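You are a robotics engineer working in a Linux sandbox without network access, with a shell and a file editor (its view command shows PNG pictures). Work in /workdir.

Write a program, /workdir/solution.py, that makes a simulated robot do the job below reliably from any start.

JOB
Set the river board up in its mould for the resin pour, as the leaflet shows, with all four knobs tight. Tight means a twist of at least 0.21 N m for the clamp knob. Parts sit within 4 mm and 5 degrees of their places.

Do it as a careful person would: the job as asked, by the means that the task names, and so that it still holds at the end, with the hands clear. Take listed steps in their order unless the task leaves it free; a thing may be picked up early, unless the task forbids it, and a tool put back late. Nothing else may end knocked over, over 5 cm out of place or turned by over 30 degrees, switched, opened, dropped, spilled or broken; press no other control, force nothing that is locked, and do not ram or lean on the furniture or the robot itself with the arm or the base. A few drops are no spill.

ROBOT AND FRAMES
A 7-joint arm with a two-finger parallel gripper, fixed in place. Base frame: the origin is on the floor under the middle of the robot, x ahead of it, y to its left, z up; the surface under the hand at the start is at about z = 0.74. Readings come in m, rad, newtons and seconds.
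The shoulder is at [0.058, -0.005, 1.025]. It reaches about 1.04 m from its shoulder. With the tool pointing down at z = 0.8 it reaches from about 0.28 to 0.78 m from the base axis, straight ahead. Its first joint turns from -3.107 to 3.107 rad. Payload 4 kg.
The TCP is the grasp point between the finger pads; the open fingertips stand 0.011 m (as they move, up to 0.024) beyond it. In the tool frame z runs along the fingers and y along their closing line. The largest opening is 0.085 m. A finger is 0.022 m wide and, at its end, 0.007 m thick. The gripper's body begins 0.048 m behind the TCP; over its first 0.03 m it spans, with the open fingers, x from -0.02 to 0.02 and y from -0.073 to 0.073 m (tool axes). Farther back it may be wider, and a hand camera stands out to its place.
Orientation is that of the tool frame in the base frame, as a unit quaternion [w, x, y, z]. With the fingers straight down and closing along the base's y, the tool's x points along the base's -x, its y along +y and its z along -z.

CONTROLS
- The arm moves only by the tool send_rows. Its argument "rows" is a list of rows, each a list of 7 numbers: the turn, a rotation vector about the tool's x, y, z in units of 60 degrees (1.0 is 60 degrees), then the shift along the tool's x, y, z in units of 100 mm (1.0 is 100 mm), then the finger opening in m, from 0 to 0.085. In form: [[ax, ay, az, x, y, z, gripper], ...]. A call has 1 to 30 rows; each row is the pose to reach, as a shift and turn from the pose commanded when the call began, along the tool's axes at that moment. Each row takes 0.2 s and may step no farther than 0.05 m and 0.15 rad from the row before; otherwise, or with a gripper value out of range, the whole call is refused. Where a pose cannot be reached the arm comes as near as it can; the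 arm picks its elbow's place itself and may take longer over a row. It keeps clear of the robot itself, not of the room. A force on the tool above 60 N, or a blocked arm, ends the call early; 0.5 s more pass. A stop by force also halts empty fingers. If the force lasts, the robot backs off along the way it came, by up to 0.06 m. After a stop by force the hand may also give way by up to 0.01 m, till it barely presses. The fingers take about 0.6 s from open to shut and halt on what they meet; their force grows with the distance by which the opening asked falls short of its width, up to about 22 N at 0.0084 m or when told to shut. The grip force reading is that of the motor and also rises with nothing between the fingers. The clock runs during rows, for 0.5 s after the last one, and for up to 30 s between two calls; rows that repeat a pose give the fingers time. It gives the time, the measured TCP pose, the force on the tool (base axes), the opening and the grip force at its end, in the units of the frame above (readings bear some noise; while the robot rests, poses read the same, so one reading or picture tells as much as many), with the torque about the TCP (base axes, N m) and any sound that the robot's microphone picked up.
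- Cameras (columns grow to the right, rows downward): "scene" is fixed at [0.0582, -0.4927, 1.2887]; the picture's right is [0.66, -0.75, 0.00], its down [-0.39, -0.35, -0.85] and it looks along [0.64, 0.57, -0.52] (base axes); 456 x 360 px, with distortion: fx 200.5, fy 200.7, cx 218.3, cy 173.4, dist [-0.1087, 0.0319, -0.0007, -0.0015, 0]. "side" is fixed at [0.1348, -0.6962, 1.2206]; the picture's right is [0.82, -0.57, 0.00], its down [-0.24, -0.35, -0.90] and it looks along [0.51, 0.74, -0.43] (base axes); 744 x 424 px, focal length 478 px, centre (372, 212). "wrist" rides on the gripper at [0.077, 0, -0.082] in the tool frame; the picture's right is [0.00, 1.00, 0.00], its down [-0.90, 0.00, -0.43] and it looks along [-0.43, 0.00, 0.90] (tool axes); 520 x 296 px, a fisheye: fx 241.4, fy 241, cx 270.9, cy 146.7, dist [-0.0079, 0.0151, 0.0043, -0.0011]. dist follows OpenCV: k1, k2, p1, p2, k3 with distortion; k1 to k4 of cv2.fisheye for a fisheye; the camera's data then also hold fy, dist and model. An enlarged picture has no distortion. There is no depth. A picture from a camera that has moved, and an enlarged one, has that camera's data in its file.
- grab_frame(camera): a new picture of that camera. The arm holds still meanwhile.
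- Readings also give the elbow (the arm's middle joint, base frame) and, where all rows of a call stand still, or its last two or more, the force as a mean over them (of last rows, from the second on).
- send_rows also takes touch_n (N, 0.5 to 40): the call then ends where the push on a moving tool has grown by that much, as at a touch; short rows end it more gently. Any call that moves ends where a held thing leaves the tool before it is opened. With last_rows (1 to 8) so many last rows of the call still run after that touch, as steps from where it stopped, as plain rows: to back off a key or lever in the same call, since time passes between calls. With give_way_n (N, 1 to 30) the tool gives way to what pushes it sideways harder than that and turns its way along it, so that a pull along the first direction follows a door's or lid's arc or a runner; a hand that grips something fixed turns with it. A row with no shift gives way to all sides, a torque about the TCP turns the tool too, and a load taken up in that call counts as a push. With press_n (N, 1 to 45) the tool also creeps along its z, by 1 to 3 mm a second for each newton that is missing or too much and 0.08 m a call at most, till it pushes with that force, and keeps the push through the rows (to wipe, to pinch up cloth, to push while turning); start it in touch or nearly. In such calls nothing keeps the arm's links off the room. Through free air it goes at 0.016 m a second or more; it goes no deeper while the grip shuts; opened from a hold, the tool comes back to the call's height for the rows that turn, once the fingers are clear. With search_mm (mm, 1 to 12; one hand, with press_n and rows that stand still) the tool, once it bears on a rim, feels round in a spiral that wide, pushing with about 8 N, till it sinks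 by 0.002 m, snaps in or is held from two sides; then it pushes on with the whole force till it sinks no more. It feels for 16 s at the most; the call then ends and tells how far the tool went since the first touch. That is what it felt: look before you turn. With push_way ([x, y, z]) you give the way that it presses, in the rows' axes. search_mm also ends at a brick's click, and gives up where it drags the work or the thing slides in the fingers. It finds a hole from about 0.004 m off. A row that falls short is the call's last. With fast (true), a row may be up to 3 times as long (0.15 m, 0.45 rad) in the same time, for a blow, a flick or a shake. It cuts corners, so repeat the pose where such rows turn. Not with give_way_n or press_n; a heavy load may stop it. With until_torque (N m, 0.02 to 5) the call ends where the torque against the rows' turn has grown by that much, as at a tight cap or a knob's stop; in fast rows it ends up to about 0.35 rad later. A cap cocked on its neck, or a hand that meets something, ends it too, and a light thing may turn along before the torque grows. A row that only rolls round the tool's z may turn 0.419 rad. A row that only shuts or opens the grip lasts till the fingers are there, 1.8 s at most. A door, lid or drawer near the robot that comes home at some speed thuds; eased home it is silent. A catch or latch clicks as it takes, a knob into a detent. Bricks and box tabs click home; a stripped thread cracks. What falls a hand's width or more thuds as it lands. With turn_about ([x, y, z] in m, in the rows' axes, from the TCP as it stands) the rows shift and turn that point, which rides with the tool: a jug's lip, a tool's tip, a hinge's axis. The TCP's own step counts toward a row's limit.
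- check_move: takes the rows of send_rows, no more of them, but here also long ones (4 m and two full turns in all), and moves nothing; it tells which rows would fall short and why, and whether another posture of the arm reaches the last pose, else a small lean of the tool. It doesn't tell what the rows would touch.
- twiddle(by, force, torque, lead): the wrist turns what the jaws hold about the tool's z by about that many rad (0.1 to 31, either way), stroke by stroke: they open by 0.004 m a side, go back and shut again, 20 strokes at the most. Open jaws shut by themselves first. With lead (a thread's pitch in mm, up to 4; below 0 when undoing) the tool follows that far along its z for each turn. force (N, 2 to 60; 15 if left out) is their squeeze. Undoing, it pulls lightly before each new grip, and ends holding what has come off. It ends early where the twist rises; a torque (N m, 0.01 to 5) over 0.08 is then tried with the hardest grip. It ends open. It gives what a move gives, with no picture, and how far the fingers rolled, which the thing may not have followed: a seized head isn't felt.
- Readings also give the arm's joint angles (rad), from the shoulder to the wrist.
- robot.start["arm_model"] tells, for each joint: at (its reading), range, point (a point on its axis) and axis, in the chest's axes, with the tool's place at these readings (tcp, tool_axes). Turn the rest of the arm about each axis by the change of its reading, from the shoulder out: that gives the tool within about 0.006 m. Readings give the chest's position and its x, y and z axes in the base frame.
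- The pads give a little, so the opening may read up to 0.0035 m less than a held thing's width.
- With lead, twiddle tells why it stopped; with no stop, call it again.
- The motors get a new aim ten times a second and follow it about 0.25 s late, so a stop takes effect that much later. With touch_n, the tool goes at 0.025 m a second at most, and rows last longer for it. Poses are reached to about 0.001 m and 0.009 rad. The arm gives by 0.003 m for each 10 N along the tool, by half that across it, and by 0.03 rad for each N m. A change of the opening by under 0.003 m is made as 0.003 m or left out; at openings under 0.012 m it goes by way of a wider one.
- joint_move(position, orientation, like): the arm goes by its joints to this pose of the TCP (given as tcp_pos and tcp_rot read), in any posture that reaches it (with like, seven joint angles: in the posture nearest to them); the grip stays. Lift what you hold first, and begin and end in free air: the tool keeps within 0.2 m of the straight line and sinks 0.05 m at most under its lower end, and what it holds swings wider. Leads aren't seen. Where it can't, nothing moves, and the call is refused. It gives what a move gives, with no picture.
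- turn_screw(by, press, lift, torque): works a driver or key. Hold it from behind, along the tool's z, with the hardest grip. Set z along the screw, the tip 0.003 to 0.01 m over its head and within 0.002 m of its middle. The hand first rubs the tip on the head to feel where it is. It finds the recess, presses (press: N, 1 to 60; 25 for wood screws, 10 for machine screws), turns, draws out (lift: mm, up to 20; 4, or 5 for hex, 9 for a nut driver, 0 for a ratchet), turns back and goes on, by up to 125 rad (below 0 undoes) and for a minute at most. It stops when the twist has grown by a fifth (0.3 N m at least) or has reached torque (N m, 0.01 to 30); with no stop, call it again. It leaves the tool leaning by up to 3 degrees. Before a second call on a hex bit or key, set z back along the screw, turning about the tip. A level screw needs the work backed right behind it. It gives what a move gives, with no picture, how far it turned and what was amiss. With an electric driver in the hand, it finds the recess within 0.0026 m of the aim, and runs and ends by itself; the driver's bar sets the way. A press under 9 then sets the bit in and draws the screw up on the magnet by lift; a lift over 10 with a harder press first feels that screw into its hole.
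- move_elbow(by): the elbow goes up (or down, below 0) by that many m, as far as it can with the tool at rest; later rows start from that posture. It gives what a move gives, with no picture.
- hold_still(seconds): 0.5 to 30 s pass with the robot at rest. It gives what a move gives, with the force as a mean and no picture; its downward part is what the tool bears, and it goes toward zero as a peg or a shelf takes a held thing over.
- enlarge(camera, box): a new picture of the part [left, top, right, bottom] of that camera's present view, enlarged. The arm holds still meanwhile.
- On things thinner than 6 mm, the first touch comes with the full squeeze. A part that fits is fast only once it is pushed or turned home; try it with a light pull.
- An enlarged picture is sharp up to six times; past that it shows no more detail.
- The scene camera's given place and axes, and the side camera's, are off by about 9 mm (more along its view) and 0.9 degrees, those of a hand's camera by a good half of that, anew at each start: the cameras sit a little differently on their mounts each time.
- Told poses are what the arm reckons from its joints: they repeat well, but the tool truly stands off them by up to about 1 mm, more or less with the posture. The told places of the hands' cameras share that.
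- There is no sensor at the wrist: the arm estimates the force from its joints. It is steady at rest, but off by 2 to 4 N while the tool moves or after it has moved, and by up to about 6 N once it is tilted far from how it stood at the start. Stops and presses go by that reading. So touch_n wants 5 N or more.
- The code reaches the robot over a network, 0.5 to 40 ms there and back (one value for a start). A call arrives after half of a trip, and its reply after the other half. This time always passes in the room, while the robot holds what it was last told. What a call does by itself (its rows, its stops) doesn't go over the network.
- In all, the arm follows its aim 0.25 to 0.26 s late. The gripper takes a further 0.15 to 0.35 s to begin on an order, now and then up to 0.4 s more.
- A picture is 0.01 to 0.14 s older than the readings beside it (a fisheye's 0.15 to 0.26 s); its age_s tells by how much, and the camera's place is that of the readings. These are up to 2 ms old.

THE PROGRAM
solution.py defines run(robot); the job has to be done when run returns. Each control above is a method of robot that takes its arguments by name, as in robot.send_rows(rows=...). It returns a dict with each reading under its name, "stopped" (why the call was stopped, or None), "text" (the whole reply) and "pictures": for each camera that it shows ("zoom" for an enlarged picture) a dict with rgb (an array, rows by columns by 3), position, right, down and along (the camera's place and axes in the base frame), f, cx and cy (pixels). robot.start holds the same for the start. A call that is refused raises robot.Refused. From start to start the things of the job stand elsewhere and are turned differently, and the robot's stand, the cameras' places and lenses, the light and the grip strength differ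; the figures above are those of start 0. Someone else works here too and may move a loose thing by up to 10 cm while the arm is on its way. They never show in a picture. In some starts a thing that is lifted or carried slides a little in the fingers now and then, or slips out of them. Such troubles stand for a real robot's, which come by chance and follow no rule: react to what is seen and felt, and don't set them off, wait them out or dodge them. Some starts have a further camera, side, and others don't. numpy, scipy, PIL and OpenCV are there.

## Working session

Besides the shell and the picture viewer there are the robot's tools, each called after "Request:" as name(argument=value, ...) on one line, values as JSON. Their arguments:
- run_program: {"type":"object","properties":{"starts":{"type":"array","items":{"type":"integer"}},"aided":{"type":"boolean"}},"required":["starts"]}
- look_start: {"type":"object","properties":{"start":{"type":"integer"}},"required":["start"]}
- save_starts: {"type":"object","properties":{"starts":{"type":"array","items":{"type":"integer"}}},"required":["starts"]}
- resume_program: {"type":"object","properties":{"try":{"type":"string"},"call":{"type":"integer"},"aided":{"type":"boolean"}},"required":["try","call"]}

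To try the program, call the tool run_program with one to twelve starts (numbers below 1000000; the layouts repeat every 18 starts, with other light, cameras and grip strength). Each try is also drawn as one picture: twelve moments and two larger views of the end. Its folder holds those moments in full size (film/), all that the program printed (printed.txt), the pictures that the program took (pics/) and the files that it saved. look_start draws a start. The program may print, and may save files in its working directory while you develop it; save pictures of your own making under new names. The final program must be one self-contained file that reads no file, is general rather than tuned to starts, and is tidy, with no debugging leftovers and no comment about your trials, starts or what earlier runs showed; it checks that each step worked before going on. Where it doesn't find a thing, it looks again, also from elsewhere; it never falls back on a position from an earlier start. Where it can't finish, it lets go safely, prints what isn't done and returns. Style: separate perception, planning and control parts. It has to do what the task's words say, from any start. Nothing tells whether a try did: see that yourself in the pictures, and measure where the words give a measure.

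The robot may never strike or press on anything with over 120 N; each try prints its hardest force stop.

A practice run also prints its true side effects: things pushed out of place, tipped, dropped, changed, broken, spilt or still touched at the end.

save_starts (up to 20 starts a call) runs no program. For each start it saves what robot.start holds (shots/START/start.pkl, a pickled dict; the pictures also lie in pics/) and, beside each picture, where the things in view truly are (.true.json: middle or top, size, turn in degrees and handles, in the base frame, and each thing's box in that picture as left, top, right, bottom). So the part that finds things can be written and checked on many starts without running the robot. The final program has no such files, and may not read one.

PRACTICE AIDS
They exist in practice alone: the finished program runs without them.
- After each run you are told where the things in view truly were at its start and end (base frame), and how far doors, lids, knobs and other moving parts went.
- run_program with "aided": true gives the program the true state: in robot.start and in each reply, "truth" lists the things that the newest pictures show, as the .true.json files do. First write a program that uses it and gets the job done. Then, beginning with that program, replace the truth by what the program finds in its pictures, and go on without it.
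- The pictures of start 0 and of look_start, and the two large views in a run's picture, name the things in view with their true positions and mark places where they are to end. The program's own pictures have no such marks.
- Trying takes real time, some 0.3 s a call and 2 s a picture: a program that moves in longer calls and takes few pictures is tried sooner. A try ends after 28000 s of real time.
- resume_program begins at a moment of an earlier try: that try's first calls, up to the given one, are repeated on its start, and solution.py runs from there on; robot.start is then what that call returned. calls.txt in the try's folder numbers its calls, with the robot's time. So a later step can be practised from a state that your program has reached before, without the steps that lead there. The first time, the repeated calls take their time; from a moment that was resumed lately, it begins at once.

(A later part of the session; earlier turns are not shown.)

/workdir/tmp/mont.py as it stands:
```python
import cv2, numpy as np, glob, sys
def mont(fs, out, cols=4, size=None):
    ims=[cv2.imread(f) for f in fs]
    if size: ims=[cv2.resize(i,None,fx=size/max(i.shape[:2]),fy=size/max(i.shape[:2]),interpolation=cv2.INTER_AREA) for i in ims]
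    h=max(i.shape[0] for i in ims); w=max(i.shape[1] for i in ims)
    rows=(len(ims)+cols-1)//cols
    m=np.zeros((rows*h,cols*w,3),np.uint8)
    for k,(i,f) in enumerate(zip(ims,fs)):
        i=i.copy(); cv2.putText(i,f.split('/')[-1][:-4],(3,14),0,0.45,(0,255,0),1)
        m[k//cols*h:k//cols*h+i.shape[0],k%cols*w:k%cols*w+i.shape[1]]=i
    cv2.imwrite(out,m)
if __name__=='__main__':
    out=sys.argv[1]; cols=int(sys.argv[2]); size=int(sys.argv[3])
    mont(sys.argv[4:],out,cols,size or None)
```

Request:
run_program(starts=[6,7,4,13,10,11], aided=true)

```text
start 6: the program ran to its end; ended at 22 s after 25 calls; force stops 0; side effects: none; picture: runs/008_start6/film.png
truly, at the start (base frame, m): mould base middle [0.48, 0.08, 0.785], turned -90.0 degrees; long mould wall middle [0.45, 0.512, 0.768], turned 0.0 degrees; short mould wall middle [0.726, -0.219, 0.76], turned 13.0 degrees; hold-down bar middle [0.51, -0.128, 0.756], turned -90.0 degrees; long mould wall middle [0.45, 0.463, 0.768], turned 0.0 degrees; short mould wall middle [0.53, -0.293, 0.768], turned -90.0 degrees; hold-down bar middle [0.51, -0.183, 0.756], turned -90.0 degrees; dark wood slab middle [0.45, 0.402, 0.758], turned 0.0 degrees; pale wood slab middle [0.45, 0.307, 0.758], turned 0.0 degrees; bow-tie key middle [0.347, -0.068, 0.759], turned -172.0 degrees; bow-tie key middle [0.314, -0.171, 0.763], turned 70.0 degrees; bow-tie key middle [0.339, -0.238, 0.763], turned -90.0 degrees; pressure pad middle [0.626, -0.374, 0.754], turned 63.0 degrees; pressure pad middle [0.569, -0.385, 0.754], turned 9.0 degrees; pressure pad middle [0.552, -0.343, 0.758], turned 99.0 degrees; pressure pad middle [0.425, -0.352, 0.758], turned -90.0 degrees
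truly, at the end (base frame, m): mould base middle [0.48, 0.08, 0.785], turned -90.0 degrees; long mould wall middle [0.45, 0.512, 0.768], turned 0.0 degrees; short mould wall middle [0.726, -0.219, 0.76], turned 13.0 degrees; hold-down bar middle [0.51, -0.128, 0.756], turned -90.0 degrees; long mould wall middle [0.45, 0.463, 0.768], turned 0.0 degrees; short mould wall middle [0.53, -0.293, 0.768], turned -90.0 degrees; hold-down bar middle [0.51, -0.183, 0.756], turned -90.0 degrees; dark wood slab middle [0.45, 0.402, 0.758], turned 0.0 degrees; pale wood slab middle [0.45, 0.307, 0.758], turned 0.0 degrees; bow-tie key middle [0.347, -0.068, 0.759], turned -172.0 degrees; bow-tie key middle [0.314, -0.171, 0.763], turned 70.0 degrees; bow-tie key middle [0.339, -0.238, 0.763], turned -90.0 degrees; pressure pad middle [0.626, -0.374, 0.754], turned 63.0 degrees; pressure pad middle [0.569, -0.385, 0.754], turned 9.0 degrees; pressure pad middle [0.552, -0.343, 0.758], turned 99.0 degrees; pressure pad middle [0.425, -0.352, 0.758], turned -90.0 degrees
 angles: [0.122, 0.487, -0.084, 1.829, 0.051, 0.826, -0.23]
elbow: [0.2562, 0.0187, 1.3972]
joints allow a turn about the tool's z of: [3.84, -4.363]
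chest position: [0.0, -0.0001, 1.0248]
chest axes: [[1.0, 0.0, 0.0], [0.0, 1.0, 0.0], [0.0, 0.0, 1.0]]
go 18.1 [-0.1  0.4 -0.2  2.   0.   0. ] [ 0.14   0.648 -0.065  1.908  0.066  0.588 -0.246] [-0.3, 0.2, -0.1] 0.0 None
go 19.7 [ 0.   0.4 19.2  2.   0.   0. ] [ 0.141  0.66  -0.063  1.911  0.068  0.571 -0.246] [-0.2, -0.3, 1.9] 0.0 stopped in row 5: the force on the tool changed by as much as was asked; the commanded pose now lies on the row's line, as far along as the tool got
clock: 19.7
tcp_pos: [0.48, 0.0804, 0.7842]
tcp_rot: [-0.001, 1.0, 0.0, 0.0]
contact_force: [-0.2, -0.3, 1.9]
torque: [-0.06, 0.01, 0.05]
width: 0.0
finger_force: 31.4
joint angles: [0.141, 0.66, -0.063, 1.911, 0.068, 0.571, -0.246]
elbow: [0.316, 0.0311, 1.3571]
joints allow a turn about the tool's z of: [3.84, -4.363]
chest position: [0.0, -0.0001, 1.0248]
chest axes: [[1.0, 0.0, 0.0], [0.0, 1.0, 0.0], [0.0, 0.0, 1.0]]
stopped in row 5: the force on the tool changed by as much as was asked; the commanded pose now lies on the row's line, as far along as the tool got
clock: 20.7
tcp_pos: [0.4801, 0.0804, 0.7842]
tcp_rot: [-0.001, 1.0, 0.0, 0.001]
contact_force: [-0.2, -0.3, 1.7]
mean force: [-0.26, -0.25, 1.63]
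torque: [-0.05, 0.01, 0.05]
width: 0.0
finger_force: 31.1
joint angles: [0.141, 0.66, -0.063, 1.911, 0.068, 0.571, -0.246]
elbow: [0.316, 0.0311, 1.3571]
chest position: [0.0, -0.0001, 1.0248]
chest axes: [[1.0, 0.0, 0.0], [0.0, 1.0, 0.0], [0.0, 0.0, 1.0]]
clock: 21.6
tcp_pos: [0.4801, 0.0804, 0.7842]
tcp_rot: [-0.001, 1.0, 0.0, 0.001]
contact_force: [-0.2, -0.1, 1.6]
mean force: [-0.19, -0.23, 1.54]
torque: [-0.08, -0.01, 0.05]
width: 0.0
finger_force: 31.4
joint angles: [0.141, 0.66, -0.063, 1.911, 0.068, 0.571, -0.246]
elbow: [0.316, 0.0311, 1.3571]
joints allow a turn about the tool's z of: [3.84, -4.363]
chest position: [0.0, -0.0001, 1.0248]
chest axes: [[1.0, 0.0, 0.0], [0.0, 1.0, 0.0], [0.0, 0.0, 1.0]]
clock: 22.5
tcp_pos: [0.4796, 0.0796, 0.7938]
tcp_rot: [-0.002, 1.0, 0.0, 0.001]
contact_force: [1.6, 0.7, 0.3]
torque: [-0.09, 0.15, 0.0]
width: 0.0
finger_force: 32.2
joint angles: [0.136, 0.639, -0.066, 1.908, 0.065, 0.597, -0.244]
elbow: [0.309, 0.0289, 1.363]
joints allow a turn about the tool's z of: [3.84, -4.189]
chest position: [0.0, -0.0001, 1.0248]
chest axes: [[1.0, 0.0, 0.0], [0.0, 1.0, 0.0], [0.0, 0.0, 1.0]]

start 7: the program ran to its end; ended at 22 s after 25 calls; force stops 0; side effects: none; picture: runs/008_start7/film.png
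truly, at the start (base frame, m): mould base middle [0.492, 0.084, 0.785], turned -91.0 degrees; long mould wall middle [0.45, 0.512, 0.768], turned 0.0 degrees; short mould wall middle [0.591, -0.261, 0.768], turned -92.0 degrees; hold-down bar middle [0.503, -0.126, 0.756], turned -91.0 degrees; long mould wall middle [0.45, 0.463, 0.768], turned 0.0 degrees; short mould wall middle [0.521, -0.291, 0.768], turned -91.0 degrees; hold-down bar middle [0.502, -0.181, 0.756], turned -91.0 degrees; dark wood slab middle [0.45, 0.402, 0.758], turned 0.0 degrees; pale wood slab middle [0.45, 0.307, 0.758], turned 0.0 degrees; bow-tie key middle [0.305, -0.095, 0.762], turned 140.0 degrees; bow-tie key middle [0.331, -0.179, 0.763], turned -91.0 degrees; bow-tie key middle [0.383, -0.227, 0.763], turned 101.0 degrees; pressure pad middle [0.58, -0.35, 0.758], turned -91.0 degrees; pressure pad middle [0.525, -0.35, 0.758], turned -91.0 degrees; pressure pad middle [0.47, -0.349, 0.758], turned -91.0 degrees; pressure pad middle [0.411, -0.367, 0.758], turned 153.0 degrees
truly, at the end (base frame, m): mould base middle [0.492, 0.084, 0.785], turned -91.0 degrees; long mould wall middle [0.45, 0.512, 0.768], turned 0.0 degrees; short mould wall middle [0.591, -0.261, 0.768], turned -92.0 degrees; hold-down bar middle [0.503, -0.126, 0.756], turned -91.0 degrees; long mould wall middle [0.45, 0.463, 0.768], turned 0.0 degrees; short mould wall middle [0.521, -0.291, 0.768], turned -91.0 degrees; hold-down bar middle [0.502, -0.181, 0.756], turned -91.0 degrees; dark wood slab middle [0.45, 0.402, 0.758], turned 0.0 degrees; pale wood slab middle [0.45, 0.307, 0.758], turned 0.0 degrees; bow-tie key middle [0.305, -0.095, 0.762], turned 140.0 degrees; bow-tie key middle [0.331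, -0.179, 0.763], turned -91.0 degrees; bow-tie key middle [0.383, -0.227, 0.763], turned 101.0 degrees; pressure pad middle [0.58, -0.35, 0.758], turned -91.0 degrees; pressure pad middle [0.525, -0.35, 0.758], turned -91.0 degrees; pressure pad middle [0.47, -0.349, 0.758], turned -91.0 degrees; pressure pad middle [0.411, -0.367, 0.758], turned 153.0 degrees
gles: [0.148, 0.51, -0.061, 1.784, 0.045, 0.85, -0.234]
elbow: [0.2642, 0.0249, 1.392]
joints allow a turn about the tool's z of: [3.84, -4.189]
chest position: [0.0001, -0.0001, 1.0249]
chest axes: [[1.0, 0.0, 0.0], [0.0, 1.0, 0.0], [0.0, 0.0, 1.0]]
go 17.0 [-0.7  0.4 -0.3 -4.  -2.   2. ] [ 0.161  0.665 -0.047  1.864  0.058  0.616 -0.244] [1.0, 0.9, 1.6] 0.0 None
go 18.7 [-0.3  0.3 19.  -4.   0.   2. ] [ 0.161  0.677 -0.045  1.868  0.058  0.6   -0.246] [0.7, 0.0, 2.5] 0.0 stopped in row 6: the force on the tool changed by as much as was asked; the commanded pose now lies on the row's line, as far along as the tool got
clock: 18.7
tcp_pos: [0.4917, 0.0843, 0.784]
tcp_rot: [0.002, 1.0, -0.001, 0.0]
contact_force: [0.7, 0.0, 2.5]
torque: [-0.08, 0.06, -0.01]
width: 0.0
finger_force: 18.2
joint angles: [0.161, 0.677, -0.045, 1.868, 0.058, 0.6, -0.246]
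elbow: [0.3209, 0.037, 1.3529]
joints allow a turn about the tool's z of: [3.84, -4.189]
chest position: [0.0001, -0.0001, 1.0249]
chest axes: [[1.0, 0.0, 0.0], [0.0, 1.0, 0.0], [0.0, 0.0, 1.0]]
stopped in row 6: the force on the tool changed by as much as was asked; the commanded pose now lies on the row's line, as far along as the tool got
clock: 19.8
tcp_pos: [0.4916, 0.0843, 0.784]
tcp_rot: [0.002, 1.0, -0.001, 0.0]
contact_force: [0.5, -0.1, 2.2]
mean force: [0.68, -0.02, 2.3]
torque: [-0.1, 0.06, -0.03]
width: 0.0
finger_force: 17.7
joint angles: [0.161, 0.677, -0.045, 1.868, 0.058, 0.6, -0.246]
elbow: [0.3209, 0.037, 1.3529]
chest position: [0.0001, -0.0001, 1.0249]
chest axes: [[1.0, 0.0, 0.0], [0.0, 1.0, 0.0], [0.0, 0.0, 1.0]]
clock: 20.7
tcp_pos: [0.4916, 0.0843, 0.784]
tcp_rot: [0.002, 1.0, -0.001, 0.0]
contact_force: [0.4, -0.1, 2.3]
mean force: [0.51, -0.03, 2.22]
torque: [-0.11, 0.07, -0.02]
width: 0.0
finger_force: 18.0
joint angles: [0.161, 0.677, -0.045, 1.868, 0.058, 0.6, -0.246]
elbow: [0.3209, 0.037, 1.3529]
joints allow a turn about the tool's z of: [3.84, -4.189]
chest position: [0.0001, -0.0001, 1.0249]
chest axes: [[1.0, 0.0, 0.0], [0.0, 1.0, 0.0], [0.0, 0.0, 1.0]]
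clock: 21.6
tcp_pos: [0.4922, 0.0843, 0.7934]
tcp_rot: [0.002, 1.0, -0.001, 0.0]
contact_force: [0.5, -0.1, 0.9]
torque: [0.02, 0.08, -0.09]
width: 0.0
finger_force: 17.7
joint angles: [0.161, 0.658, -0.047, 1.861, 0.056, 0.627, -0.244]
elbow: [0.315, 0.0362, 1.358]
joints allow a turn about the tool's z of: [3.84, -4.189]
chest position: [0.0001, -0.0001, 1.0249]
chest axes: [[1.0, 0.0, 0.0], [0.0, 1.0, 0.0], [0.0, 0.0, 1.0]]

start 4: the program ran to its end; ended at 24 s after 25 calls; force stops 0; side effects: none; picture: runs/008_start4/film.png
truly, at the start (base frame, m): mould base middle [0.53, 0.18, 0.785], turned -90.0 degrees; long mould wall middle [0.513, 0.611, 0.768], turned -2.0 degrees; short mould wall middle [0.58, -0.138, 0.768], turned -90.0 degrees; hold-down bar middle [0.56, -0.028, 0.756], turned -90.0 degrees; long mould wall middle [0.511, 0.562, 0.768], turned -2.0 degrees; short mould wall middle [0.58, -0.193, 0.768], turned -90.0 degrees; hold-down bar middle [0.56, -0.083, 0.756], turned -90.0 degrees; dark wood slab middle [0.509, 0.501, 0.758], turned -2.0 degrees; pale wood slab middle [0.506, 0.406, 0.758], turned -2.0 degrees; bow-tie key middle [0.384, 0.023, 0.76], turned 3.0 degrees; bow-tie key middle [0.389, -0.083, 0.763], turned -90.0 degrees; bow-tie key middle [0.389, -0.138, 0.763], turned -90.0 degrees; pressure pad middle [0.643, -0.231, 0.758], turned 46.0 degrees; pressure pad middle [0.585, -0.252, 0.758], turned -90.0 degrees; pressure pad middle [0.53, -0.252, 0.758], turned -90.0 degrees; pressure pad middle [0.475, -0.252, 0.758], turned -90.0 degrees
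truly, at the end (base frame, m): mould base middle [0.53, 0.18, 0.785], turned -90.0 degrees; long mould wall middle [0.513, 0.611, 0.768], turned -2.0 degrees; short mould wall middle [0.58, -0.138, 0.768], turned -90.0 degrees; hold-down bar middle [0.56, -0.028, 0.756], turned -90.0 degrees; long mould wall middle [0.511, 0.562, 0.768], turned -2.0 degrees; short mould wall middle [0.58, -0.193, 0.768], turned -90.0 degrees; hold-down bar middle [0.56, -0.083, 0.756], turned -90.0 degrees; dark wood slab middle [0.509, 0.501, 0.758], turned -2.0 degrees; pale wood slab middle [0.506, 0.406, 0.758], turned -2.0 degrees; bow-tie key middle [0.384, 0.023, 0.76], turned 3.0 degrees; bow-tie key middle [0.389, -0.083, 0.763], turned -90.0 degrees; bow-tie key middle [0.389, -0.138, 0.763], turned -90.0 degrees; pressure pad middle [0.643, -0.231, 0.758], turned 46.0 degrees; pressure pad middle [0.585, -0.252, 0.758], turned -90.0 degrees; pressure pad middle [0.53, -0.252, 0.758], turned -90.0 degrees; pressure pad middle [0.475, -0.252, 0.758], turned -90.0 degrees
637, -0.159, 1.552, 0.11, 0.963, -0.457]
elbow: [0.3019, 0.06, 1.364]
joints allow a turn about the tool's z of: [3.491, -4.189]
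chest position: [0.0001, -0.0001, 1.0249]
chest axes: [[1.0, 0.0, 0.0], [0.0, 1.0, 0.0], [0.0, 0.0, 1.0]]
go 19.2 [-0.1  0.5 -0.2  2.  -4.   2. ] [ 0.279  0.768 -0.133  1.628  0.131  0.756 -0.473] [-0.3, -0.5, 0.6] 0.0 None
go 21.1 [ 0.  -0.1 19.   2.  -4.   2. ] [ 0.279  0.778 -0.131  1.634  0.131  0.742 -0.473] [1.7, -0.4, 2.0] 0.0 stopped in row 6: the force on the tool changed by as much as was asked; the commanded pose now lies on the row's line, as far along as the tool got
clock: 21.1
tcp_pos: [0.53, 0.1799, 0.784]
tcp_rot: [-0.001, 1.0, -0.001, -0.002]
contact_force: [1.7, -0.4, 2.0]
torque: [-0.16, 0.27, 0.39]
width: 0.0
finger_force: 18.5
joint angles: [0.279, 0.778, -0.131, 1.634, 0.131, 0.742, -0.473]
elbow: [0.3451, 0.076, 1.3251]
joints allow a turn about the tool's z of: [3.491, -4.363]
chest position: [0.0001, -0.0001, 1.0249]
chest axes: [[1.0, 0.0, 0.0], [0.0, 1.0, 0.0], [0.0, 0.0, 1.0]]
stopped in row 6: the force on the tool changed by as much as was asked; the commanded pose now lies on the row's line, as far along as the tool got
clock: 22.1
tcp_pos: [0.53, 0.18, 0.784]
tcp_rot: [-0.001, 1.0, -0.001, -0.002]
contact_force: [1.8, -0.7, 1.6]
mean force: [1.78, -0.67, 1.68]
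torque: [-0.12, 0.29, 0.36]
width: 0.0
finger_force: 18.3
joint angles: [0.279, 0.778, -0.131, 1.634, 0.131, 0.74, -0.473]
elbow: [0.3451, 0.076, 1.3251]
chest position: [0.0001, -0.0001, 1.0249]
chest axes: [[1.0, 0.0, 0.0], [0.0, 1.0, 0.0], [0.0, 0.0, 1.0]]
clock: 23.0
tcp_pos: [0.53, 0.18, 0.784]
tcp_rot: [-0.001, 1.0, -0.001, -0.002]
contact_force: [1.8, -0.6, 1.6]
mean force: [1.82, -0.65, 1.54]
torque: [-0.12, 0.28, 0.34]
width: 0.0
finger_force: 18.3
joint angles: [0.279, 0.778, -0.131, 1.634, 0.131, 0.74, -0.473]
elbow: [0.3451, 0.076, 1.3251]
joints allow a turn about the tool's z of: [3.491, -4.363]
chest position: [0.0001, -0.0001, 1.0249]
chest axes: [[1.0, 0.0, 0.0], [0.0, 1.0, 0.0], [0.0, 0.0, 1.0]]
clock: 24.0
tcp_pos: [0.53, 0.1802, 0.7935]
tcp_rot: [-0.001, 1.0, -0.001, -0.002]
contact_force: [1.3, -1.0, -1.9]
torque: [-0.09, 0.17, 0.16]
width: 0.0
finger_force: 18.0
joint angles: [0.279, 0.761, -0.133, 1.627, 0.129, 0.763, -0.471]
elbow: [0.3399, 0.074, 1.3301]
joints allow a turn about the tool's z of: [3.491, -4.363]
chest position: [0.0001, -0.0001, 1.0249]
chest axes: [[1.0, 0.0, 0.0], [0.0, 1.0, 0.0], [0.0, 0.0, 1.0]]

start 13: the program ran to its end; ended at 24 s after 25 calls; force stops 0; side effects: none; picture: runs/008_start13/film.png
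truly, at the start (base frame, m): mould base middle [0.438, 0.23, 0.785], turned -89.0 degrees; long mould wall middle [0.433, 0.712, 0.749], turned 179.0 degrees; short mould wall middle [0.48, -0.088, 0.768], turned -90.0 degrees; hold-down bar middle [0.46, 0.022, 0.756], turned -90.0 degrees; long mould wall middle [0.487, 0.62, 0.768], turned -179.0 degrees; short mould wall middle [0.48, -0.143, 0.768], turned -90.0 degrees; hold-down bar middle [0.46, -0.033, 0.756], turned -90.0 degrees; dark wood slab middle [0.398, 0.558, 0.758], turned -1.0 degrees; pale wood slab middle [0.396, 0.463, 0.758], turned -1.0 degrees; bow-tie key middle [0.289, 0.022, 0.763], turned -90.0 degrees; bow-tie key middle [0.289, -0.033, 0.763], turned -90.0 degrees; bow-tie key middle [0.341, -0.087, 0.763], turned 84.0 degrees; pressure pad middle [0.558, -0.219, 0.758], turned 71.0 degrees; pressure pad middle [0.496, -0.188, 0.758], turned 139.0 degrees; pressure pad middle [0.43, -0.202, 0.758], turned -90.0 degrees; pressure pad middle [0.364, -0.249, 0.752], turned -4.0 degrees
truly, at the end (base frame, m): mould base middle [0.438, 0.23, 0.785], turned -89.0 degrees; long mould wall middle [0.433, 0.712, 0.749], turned 179.0 degrees; short mould wall middle [0.48, -0.088, 0.768], turned -90.0 degrees; hold-down bar middle [0.46, 0.022, 0.756], turned -90.0 degrees; long mould wall middle [0.487, 0.62, 0.768], turned -179.0 degrees; short mould wall middle [0.48, -0.143, 0.768], turned -90.0 degrees; hold-down bar middle [0.46, -0.033, 0.756], turned -90.0 degrees; dark wood slab middle [0.398, 0.558, 0.758], turned -1.0 degrees; pale wood slab middle [0.396, 0.463, 0.758], turned -1.0 degrees; bow-tie key middle [0.289, 0.022, 0.763], turned -90.0 degrees; bow-tie key middle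 [0.289, -0.033, 0.763], turned -90.0 degrees; bow-tie key middle [0.341, -0.087, 0.763], turned 84.0 degrees; pressure pad middle [0.558, -0.219, 0.758], turned 71.0 degrees; pressure pad middle [0.496, -0.188, 0.758], turned 139.0 degrees; pressure pad middle [0.43, -0.202, 0.758], turned -90.0 degrees; pressure pad middle [0.364, -0.249, 0.752], turned -4.0 degrees
.51, 0.124, 1.784, -0.08, 0.85, -0.466]
elbow: [0.23, 0.117, 1.3921]
joints allow a turn about the tool's z of: [3.491, -4.538]
chest position: [-0.0001, 0.0001, 1.0247]
chest axes: [[1.0, 0.0, 0.0], [0.0, 1.0, 0.0], [0.0, 0.0, 1.0]]
go 19.1 [ 0.3 -0.3  0.   2.   2.  -2. ] [ 0.627  0.665  0.124  1.862 -0.133  0.62  -0.421] [1.3, 0.5, 0.6] 0.0 None
go 20.9 [ 0.5 -0.4 18.9  2.   2.  -2. ] [ 0.625  0.677  0.12   1.866 -0.134  0.606 -0.419] [1.7, 0.5, 2.1] 0.0 stopped in row 6: the force on the tool changed by as much as was asked; the commanded pose now lies on the row's line, as far along as the tool got
clock: 20.9
tcp_pos: [0.4385, 0.2296, 0.7839]
tcp_rot: [-0.001, 1.0, 0.001, 0.001]
contact_force: [1.7, 0.5, 2.1]
torque: [-0.23, 0.24, 0.05]
width: 0.0
finger_force: 19.8
joint angles: [0.625, 0.677, 0.12, 1.866, -0.134, 0.606, -0.419]
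elbow: [0.2781, 0.1498, 1.3521]
joints allow a turn about the tool's z of: [3.491, -4.538]
chest position: [-0.0001, 0.0001, 1.0247]
chest axes: [[1.0, 0.0, 0.0], [0.0, 1.0, 0.0], [0.0, 0.0, 1.0]]
stopped in row 6: the force on the tool changed by as much as was asked; the commanded pose now lies on the row's line, as far along as the tool got
clock: 21.9
tcp_pos: [0.4386, 0.2298, 0.7839]
tcp_rot: [-0.001, 1.0, 0.001, 0.001]
contact_force: [1.7, 0.9, 1.5]
mean force: [1.78, 0.79, 1.63]
torque: [-0.23, 0.22, 0.05]
width: 0.0
finger_force: 22.5
joint angles: [0.625, 0.677, 0.12, 1.866, -0.134, 0.604, -0.419]
elbow: [0.2781, 0.1498, 1.3521]
chest position: [-0.0001, 0.0001, 1.0247]
chest axes: [[1.0, 0.0, 0.0], [0.0, 1.0, 0.0], [0.0, 0.0, 1.0]]
clock: 22.8
tcp_pos: [0.4386, 0.2298, 0.7839]
tcp_rot: [-0.001, 1.0, 0.001, 0.001]
contact_force: [1.8, 0.9, 1.5]
mean force: [1.81, 0.87, 1.52]
torque: [-0.21, 0.23, 0.06]
width: 0.0
finger_force: 22.5
joint angles: [0.625, 0.677, 0.12, 1.866, -0.134, 0.604, -0.419]
elbow: [0.2781, 0.1498, 1.3521]
joints allow a turn about the tool's z of: [3.491, -4.538]
chest position: [-0.0001, 0.0001, 1.0247]
chest axes: [[1.0, 0.0, 0.0], [0.0, 1.0, 0.0], [0.0, 0.0, 1.0]]
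clock: 23.7
tcp_pos: [0.4379, 0.2293, 0.7937]
tcp_rot: [-0.001, 1.0, 0.001, 0.001]
contact_force: [-0.1, 0.0, 0.0]
torque: [-0.03, -0.06, 0.02]
width: 0.0
finger_force: 22.7
joint angles: [0.627, 0.656, 0.124, 1.862, -0.129, 0.628, -0.422]
elbow: [0.271, 0.1469, 1.3581]
joints allow a turn about the tool's z of: [3.491, -4.538]
chest position: [-0.0001, 0.0001, 1.0247]
chest axes: [[1.0, 0.0, 0.0], [0.0, 1.0, 0.0], [0.0, 0.0, 1.0]]

start 10: the program ran to its end; ended at 21 s after 25 calls; force stops 0; side effects: none; picture: runs/008_start10/film.png
truly, at the start (base frame, m): mould base middle [0.43, 0.08, 0.785], turned -90.0 degrees; long mould wall middle [0.4, 0.512, 0.768], turned 0.0 degrees; short mould wall middle [0.48, -0.238, 0.768], turned -90.0 degrees; hold-down bar middle [0.46, -0.128, 0.756], turned -90.0 degrees; long mould wall middle [0.4, 0.463, 0.768], turned 0.0 degrees; short mould wall middle [0.48, -0.293, 0.768], turned -90.0 degrees; hold-down bar middle [0.46, -0.183, 0.756], turned -90.0 degrees; dark wood slab middle [0.4, 0.402, 0.758], turned 0.0 degrees; pale wood slab middle [0.4, 0.307, 0.758], turned 0.0 degrees; bow-tie key middle [0.258, -0.094, 0.761], turned 19.0 degrees; bow-tie key middle [0.273, -0.177, 0.763], turned 81.0 degrees; bow-tie key middle [0.347, -0.232, 0.763], turned -80.0 degrees; pressure pad middle [0.543, -0.385, 0.754], turned -142.0 degrees; pressure pad middle [0.459, -0.348, 0.758], turned 112.0 degrees; pressure pad middle [0.38, -0.363, 0.758], turned 119.0 degrees; pressure pad middle [0.376, -0.317, 0.758], turned 101.0 degrees
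truly, at the end (base frame, m): mould base middle [0.43, 0.08, 0.785], turned -90.0 degrees; long mould wall middle [0.4, 0.512, 0.768], turned 0.0 degrees; short mould wall middle [0.48, -0.238, 0.768], turned -90.0 degrees; hold-down bar middle [0.46, -0.128, 0.756], turned -90.0 degrees; long mould wall middle [0.4, 0.463, 0.768], turned 0.0 degrees; short mould wall middle [0.48, -0.293, 0.768], turned -90.0 degrees; hold-down bar middle [0.46, -0.183, 0.756], turned -90.0 degrees; dark wood slab middle [0.4, 0.402, 0.758], turned 0.0 degrees; pale wood slab middle [0.4, 0.307, 0.758], turned 0.0 degrees; bow-tie key middle [0.258, -0.094, 0.761], turned 19.0 degrees; bow-tie key middle [0.273, -0.177, 0.763], turned 81.0 degrees; bow-tie key middle [0.347, -0.232, 0.763], turned -80.0 degrees; pressure pad middle [0.543, -0.385, 0.754], turned -142.0 degrees; pressure pad middle [0.459, -0.348, 0.758], turned 112.0 degrees; pressure pad middle [0.38, -0.363, 0.758], turned 119.0 degrees; pressure pad middle [0.376, -0.317, 0.758], turned 101.0 degrees
.136, 0.401, -0.094, 1.984, 0.052, 0.759, -0.262]
elbow: [0.2229, 0.0169, 1.412]
joints allow a turn about the tool's z of: [4.014, -4.538]
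chest position: [0.0001, 0.0, 1.0248]
chest axes: [[1.0, 0.0, 0.0], [0.0, 1.0, 0.0], [0.0, 0.0, 1.0]]
go 17.0 [-0.2  0.4 -0.1  0.  -2.   0. ] [ 0.161  0.585 -0.068  2.068  0.077  0.492 -0.286] [-0.7, -0.1, 0.5] 0.0 None
go 18.6 [ 0.1  0.3 19.   0.  -2.   2. ] [ 0.162  0.597 -0.065  2.072  0.079  0.475 -0.286] [-2.0, 1.2, 1.6] 0.0 stopped in row 5: the force on the tool changed by as much as was asked; the commanded pose now lies on the row's line, as far along as the tool got
clock: 18.6
tcp_pos: [0.4301, 0.0803, 0.784]
tcp_rot: [0.0, 1.0, -0.001, -0.001]
contact_force: [-2.0, 1.2, 1.6]
torque: [-0.06, -0.19, -0.03]
width: 0.0
finger_force: 26.0
joint angles: [0.162, 0.597, -0.065, 2.072, 0.079, 0.475, -0.286]
elbow: [0.2937, 0.033, 1.3731]
joints allow a turn about the tool's z of: [4.014, -4.363]
chest position: [0.0001, 0.0, 1.0248]
chest axes: [[1.0, 0.0, 0.0], [0.0, 1.0, 0.0], [0.0, 0.0, 1.0]]
stopped in row 5: the force on the tool changed by as much as was asked; the commanded pose now lies on the row's line, as far along as the tool got
clock: 19.6
tcp_pos: [0.4301, 0.0803, 0.784]
tcp_rot: [0.0, 1.0, -0.001, -0.001]
contact_force: [-1.9, 1.1, 1.3]
mean force: [-1.98, 1.25, 1.42]
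torque: [-0.04, -0.18, -0.03]
width: 0.0
finger_force: 25.7
joint angles: [0.162, 0.597, -0.065, 2.072, 0.079, 0.475, -0.286]
elbow: [0.2937, 0.033, 1.3731]
chest position: [0.0001, 0.0, 1.0248]
chest axes: [[1.0, 0.0, 0.0], [0.0, 1.0, 0.0], [0.0, 0.0, 1.0]]
clock: 20.5
tcp_pos: [0.4301, 0.0803, 0.784]
tcp_rot: [0.0, 1.0, -0.001, -0.001]
contact_force: [-2.0, 1.2, 1.4]
mean force: [-1.96, 1.23, 1.34]
torque: [-0.05, -0.19, -0.03]
width: 0.0
finger_force: 26.8
joint angles: [0.162, 0.597, -0.065, 2.072, 0.079, 0.475, -0.286]
elbow: [0.2937, 0.033, 1.3731]
joints allow a turn about the tool's z of: [4.014, -4.363]
chest position: [0.0001, 0.0, 1.0248]
chest axes: [[1.0, 0.0, 0.0], [0.0, 1.0, 0.0], [0.0, 0.0, 1.0]]
clock: 21.4
tcp_pos: [0.4303, 0.0795, 0.7935]
tcp_rot: [-0.001, 1.0, -0.001, 0.0]
contact_force: [-0.5, 1.5, -1.8]
torque: [-0.18, 0.11, -0.18]
width: 0.0
finger_force: 27.5
joint angles: [0.157, 0.574, -0.07, 2.066, 0.075, 0.503, -0.283]
elbow: [0.2861, 0.0299, 1.3782]
joints allow a turn about the tool's z of: [4.014, -4.363]
chest position: [0.0001, 0.0, 1.0248]
chest axes: [[1.0, 0.0, 0.0], [0.0, 1.0, 0.0], [0.0, 0.0, 1.0]]

start 11: the program ran to its end; ended at 24 s after 25 calls; force stops 0; side effects: none; picture: runs/008_start11/film.png
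truly, at the start (base frame, m): mould base middle [0.48, 0.13, 0.785], turned -90.0 degrees; long mould wall middle [0.458, 0.561, 0.768], turned -3.0 degrees; short mould wall middle [0.656, -0.214, 0.76], turned -168.0 degrees; hold-down bar middle [0.51, -0.078, 0.756], turned -90.0 degrees; long mould wall middle [0.456, 0.512, 0.768], turned -3.0 degrees; short mould wall middle [0.53, -0.243, 0.768], turned -90.0 degrees; hold-down bar middle [0.51, -0.133, 0.756], turned -90.0 degrees; dark wood slab middle [0.42, 0.46, 0.758], turned 179.0 degrees; pale wood slab middle [0.448, 0.356, 0.758], turned -3.0 degrees; bow-tie key middle [0.318, -0.041, 0.761], turned 45.0 degrees; bow-tie key middle [0.339, -0.133, 0.763], turned -90.0 degrees; bow-tie key middle [0.382, -0.177, 0.763], turned 86.0 degrees; pressure pad middle [0.588, -0.287, 0.758], turned 10.0 degrees; pressure pad middle [0.542, -0.306, 0.758], turned -42.0 degrees; pressure pad middle [0.48, -0.302, 0.758], turned -90.0 degrees; pressure pad middle [0.425, -0.302, 0.758], turned -90.0 degrees
truly, at the end (base frame, m): mould base middle [0.48, 0.13, 0.785], turned -90.0 degrees; long mould wall middle [0.458, 0.561, 0.768], turned -3.0 degrees; short mould wall middle [0.656, -0.214, 0.76], turned -168.0 degrees; hold-down bar middle [0.51, -0.078, 0.756], turned -90.0 degrees; long mould wall middle [0.456, 0.512, 0.768], turned -3.0 degrees; short mould wall middle [0.53, -0.243, 0.768], turned -90.0 degrees; hold-down bar middle [0.51, -0.133, 0.756], turned -90.0 degrees; dark wood slab middle [0.42, 0.46, 0.758], turned 179.0 degrees; pale wood slab middle [0.448, 0.356, 0.758], turned -3.0 degrees; bow-tie key middle [0.318, -0.041, 0.761], turned 45.0 degrees; bow-tie key middle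 [0.339, -0.133, 0.763], turned -90.0 degrees; bow-tie key middle [0.382, -0.177, 0.763], turned 86.0 degrees; pressure pad middle [0.588, -0.287, 0.758], turned 10.0 degrees; pressure pad middle [0.542, -0.306, 0.758], turned -42.0 degrees; pressure pad middle [0.48, -0.302, 0.758], turned -90.0 degrees; pressure pad middle [0.425, -0.302, 0.758], turned -90.0 degrees
joint angles: [0.215, 0.511, -0.119, 1.787, 0.077, 0.845, -0.368]
elbow: [0.262, 0.038, 1.3919]
joints allow a turn about the tool's z of: [3.84, -4.363]
chest position: [-0.0, -0.0002, 1.0245]
chest axes: [[1.0, 0.0, 0.0], [0.0, 1.0, 0.0], [0.0, 0.0, 1.0]]
go 18.9 [-0.5 -0.3  0.3  2.   0.   0. ] [ 0.232  0.665 -0.094  1.868  0.098  0.613 -0.386] [0.6, -0.5, 0.7] 0.0 None
go 20.8 [ 0.4  0.2 18.7  2.   2.   0. ] [ 0.234  0.679 -0.091  1.868  0.099  0.597 -0.386] [0.7, 0.7, 1.3] 0.0 stopped in row 6: the force on the tool changed by as much as was asked; the commanded pose now lies on the row's line, as far along as the tool got
clock: 20.8
tcp_pos: [0.4804, 0.1302, 0.7837]
tcp_rot: [-0.001, 1.0, 0.0, 0.001]
contact_force: [0.7, 0.7, 1.3]
torque: [0.0, 0.05, 0.06]
width: 0.0
finger_force: 11.4
joint angles: [0.234, 0.679, -0.091, 1.868, 0.099, 0.597, -0.386]
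elbow: [0.3179, 0.056, 1.3519]
joints allow a turn about the tool's z of: [3.84, -4.363]
chest position: [-0.0, -0.0002, 1.0245]
chest axes: [[1.0, 0.0, 0.0], [0.0, 1.0, 0.0], [0.0, 0.0, 1.0]]
stopped in row 6: the force on the tool changed by as much as was asked; the commanded pose now lies on the row's line, as far along as the tool got
clock: 21.8
tcp_pos: [0.4805, 0.1302, 0.7837]
tcp_rot: [-0.001, 1.0, 0.0, 0.001]
contact_force: [1.1, 0.7, 1.2]
mean force: [0.87, 0.59, 1.07]
torque: [-0.02, 0.07, 0.06]
width: 0.0
finger_force: 16.8
joint angles: [0.234, 0.679, -0.091, 1.868, 0.099, 0.597, -0.386]
elbow: [0.3179, 0.0561, 1.353]
chest position: [-0.0, -0.0002, 1.0245]
chest axes: [[1.0, 0.0, 0.0], [0.0, 1.0, 0.0], [0.0, 0.0, 1.0]]
clock: 22.7
tcp_pos: [0.4805, 0.1302, 0.7837]
tcp_rot: [-0.001, 1.0, 0.0, 0.001]
contact_force: [0.9, 0.7, 1.1]
mean force: [0.99, 0.6, 1.02]
torque: [-0.02, 0.02, 0.06]
width: 0.0
finger_force: 16.9
joint angles: [0.234, 0.679, -0.091, 1.868, 0.099, 0.597, -0.386]
elbow: [0.3179, 0.0561, 1.353]
joints allow a turn about the tool's z of: [3.84, -4.363]
chest position: [-0.0, -0.0002, 1.0245]
chest axes: [[1.0, 0.0, 0.0], [0.0, 1.0, 0.0], [0.0, 0.0, 1.0]]
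clock: 23.7
tcp_pos: [0.4796, 0.1298, 0.7938]
tcp_rot: [-0.001, 1.0, 0.0, 0.001]
contact_force: [0.9, -1.2, -0.4]
torque: [0.11, 0.14, 0.07]
width: 0.0
finger_force: 16.8
joint angles: [0.232, 0.658, -0.094, 1.866, 0.096, 0.62, -0.384]
elbow: [0.311, 0.054, 1.3579]
joints allow a turn about the tool's z of: [3.84, -4.363]
chest position: [-0.0, -0.0002, 1.0245]
chest axes: [[1.0, 0.0, 0.0], [0.0, 1.0, 0.0], [0.0, 0.0, 1.0]]
```

```bash
cd /workdir; python3 - <<'EOF'
import json,glob,numpy as np
for s in range(18):
    seen={}
    for f in sorted(glob.glob(f'shots/{s}/pics/*.true.json')):
        for t in json.load(open(f))['things']: seen[(t['name'],tuple(t['centre']))]=t
    o=[]
    for t in seen.values():
        r=np.hypot(t['centre'][0]-0.06,t['centre'][1])
        if t['tilt']>0 or r>0.73 or r<0.27: o.append(f"{t['name'].split()[0]}{t['centre']} y{t['yaw']:.0f} t{t['tilt']} r{r:.2f}")
    print(s,len(seen),'; '.join(o))
EOF
python3 tmp/mont.py tmp/m.png 4 0 $(ls runs/008_start7/pics/*zoom.png|head -8) $(ls runs/008_start4/pics/*zoom.png|head -3)  $(ls runs/008_start13/pics/*zoom.png|head -1)
```

```text
0 16 long[0.61, 0.515, 0.768] y-1 t0 r0.75; pressure[0.745, -0.328, 0.758] y8 t0 r0.76
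1 16 bow-tie[0.425, -0.128, 0.752] y120 t90 r0.39; pressure[0.741, -0.401, 0.758] y-90 t0 r0.79; pressure[0.702, -0.449, 0.752] y-176 t91 r0.78
2 16 pressure[0.652, -0.336, 0.754] y168 t25 r0.68
3 16 pressure[0.675, -0.294, 0.754] y30 t29 r0.68; pressure[0.502, -0.348, 0.752] y-2 t91 r0.56
4 16 long[0.513, 0.611, 0.768] y-2 t0 r0.76; bow-tie[0.384, 0.023, 0.76] y3 t7 r0.32
5 16 short[0.703, -0.182, 0.765] y-89 t4 r0.67; pressure[0.648, -0.331, 0.754] y109 t26 r0.67
6 16 bow-tie[0.347, -0.068, 0.759] y-172 t6 r0.29; pressure[0.626, -0.374, 0.754] y63 t26 r0.68; pressure[0.569, -0.385, 0.754] y9 t27 r0.64
7 16 bow-tie[0.305, -0.095, 0.762] y140 t11 r0.26
8 16 long[0.554, 0.607, 0.768] y-2 t0 r0.78; long[0.553, 0.558, 0.768] y-2 t0 r0.74; pressure[0.477, -0.301, 0.752] y2 t91 r0.51; pressure[0.521, -0.299, 0.752] y180 t91 r0.55
9 16 long[0.55, 0.662, 0.768] y0 t0 r0.82; long[0.526, 0.616, 0.768] y-178 t0 r0.77; dark[0.55, 0.552, 0.758] y0 t0 r0.74; bow-tie[0.393, 0.069, 0.76] y30 t7 r0.34; pressure[0.726, -0.186, 0.754] y-110 t26 r0.69
10 16 bow-tie[0.258, -0.094, 0.761] y19 t9 r0.22; pressure[0.543, -0.385, 0.754] y-142 t28 r0.62
11 16 bow-tie[0.318, -0.041, 0.761] y45 t9 r0.26
12 16 bow-tie[0.296, -0.086, 0.76] y146 t8 r0.25; pressure[0.26, -0.372, 0.752] y-90 t91 r0.42
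13 16 long[0.433, 0.712, 0.749] y179 t90 r0.80; long[0.487, 0.62, 0.768] y-179 t0 r0.75; bow-tie[0.289, 0.022, 0.763] y-90 t0 r0.23; bow-tie[0.289, -0.033, 0.763] y-90 t0 r0.23; pressure[0.364, -0.249, 0.752] y-4 t91 r0.39
14 16 short[0.796, -0.202, 0.76] y-153 t0 r0.76
15 16 long[0.59, 0.514, 0.768] y-11 t0 r0.74
16 16 long[0.573, 0.694, 0.766] y-16 t8 r0.86; short[0.829, -0.102, 0.76] y-17 t0 r0.78; long[0.55, 0.613, 0.768] y0 t0 r0.78; dark[0.55, 0.552, 0.758] y0 t0 r0.74; bow-tie[0.426, 0.084, 0.759] y-171 t6 r0.38; pressure[0.724, -0.196, 0.754] y153 t30 r0.69
17 16 short[0.769, -0.257, 0.76] y-158 t0 r0.75; pressure[0.593, -0.435, 0.754] y144 t26 r0.69; pressure[0.48, -0.436, 0.754] y59 t26 r0.61
```

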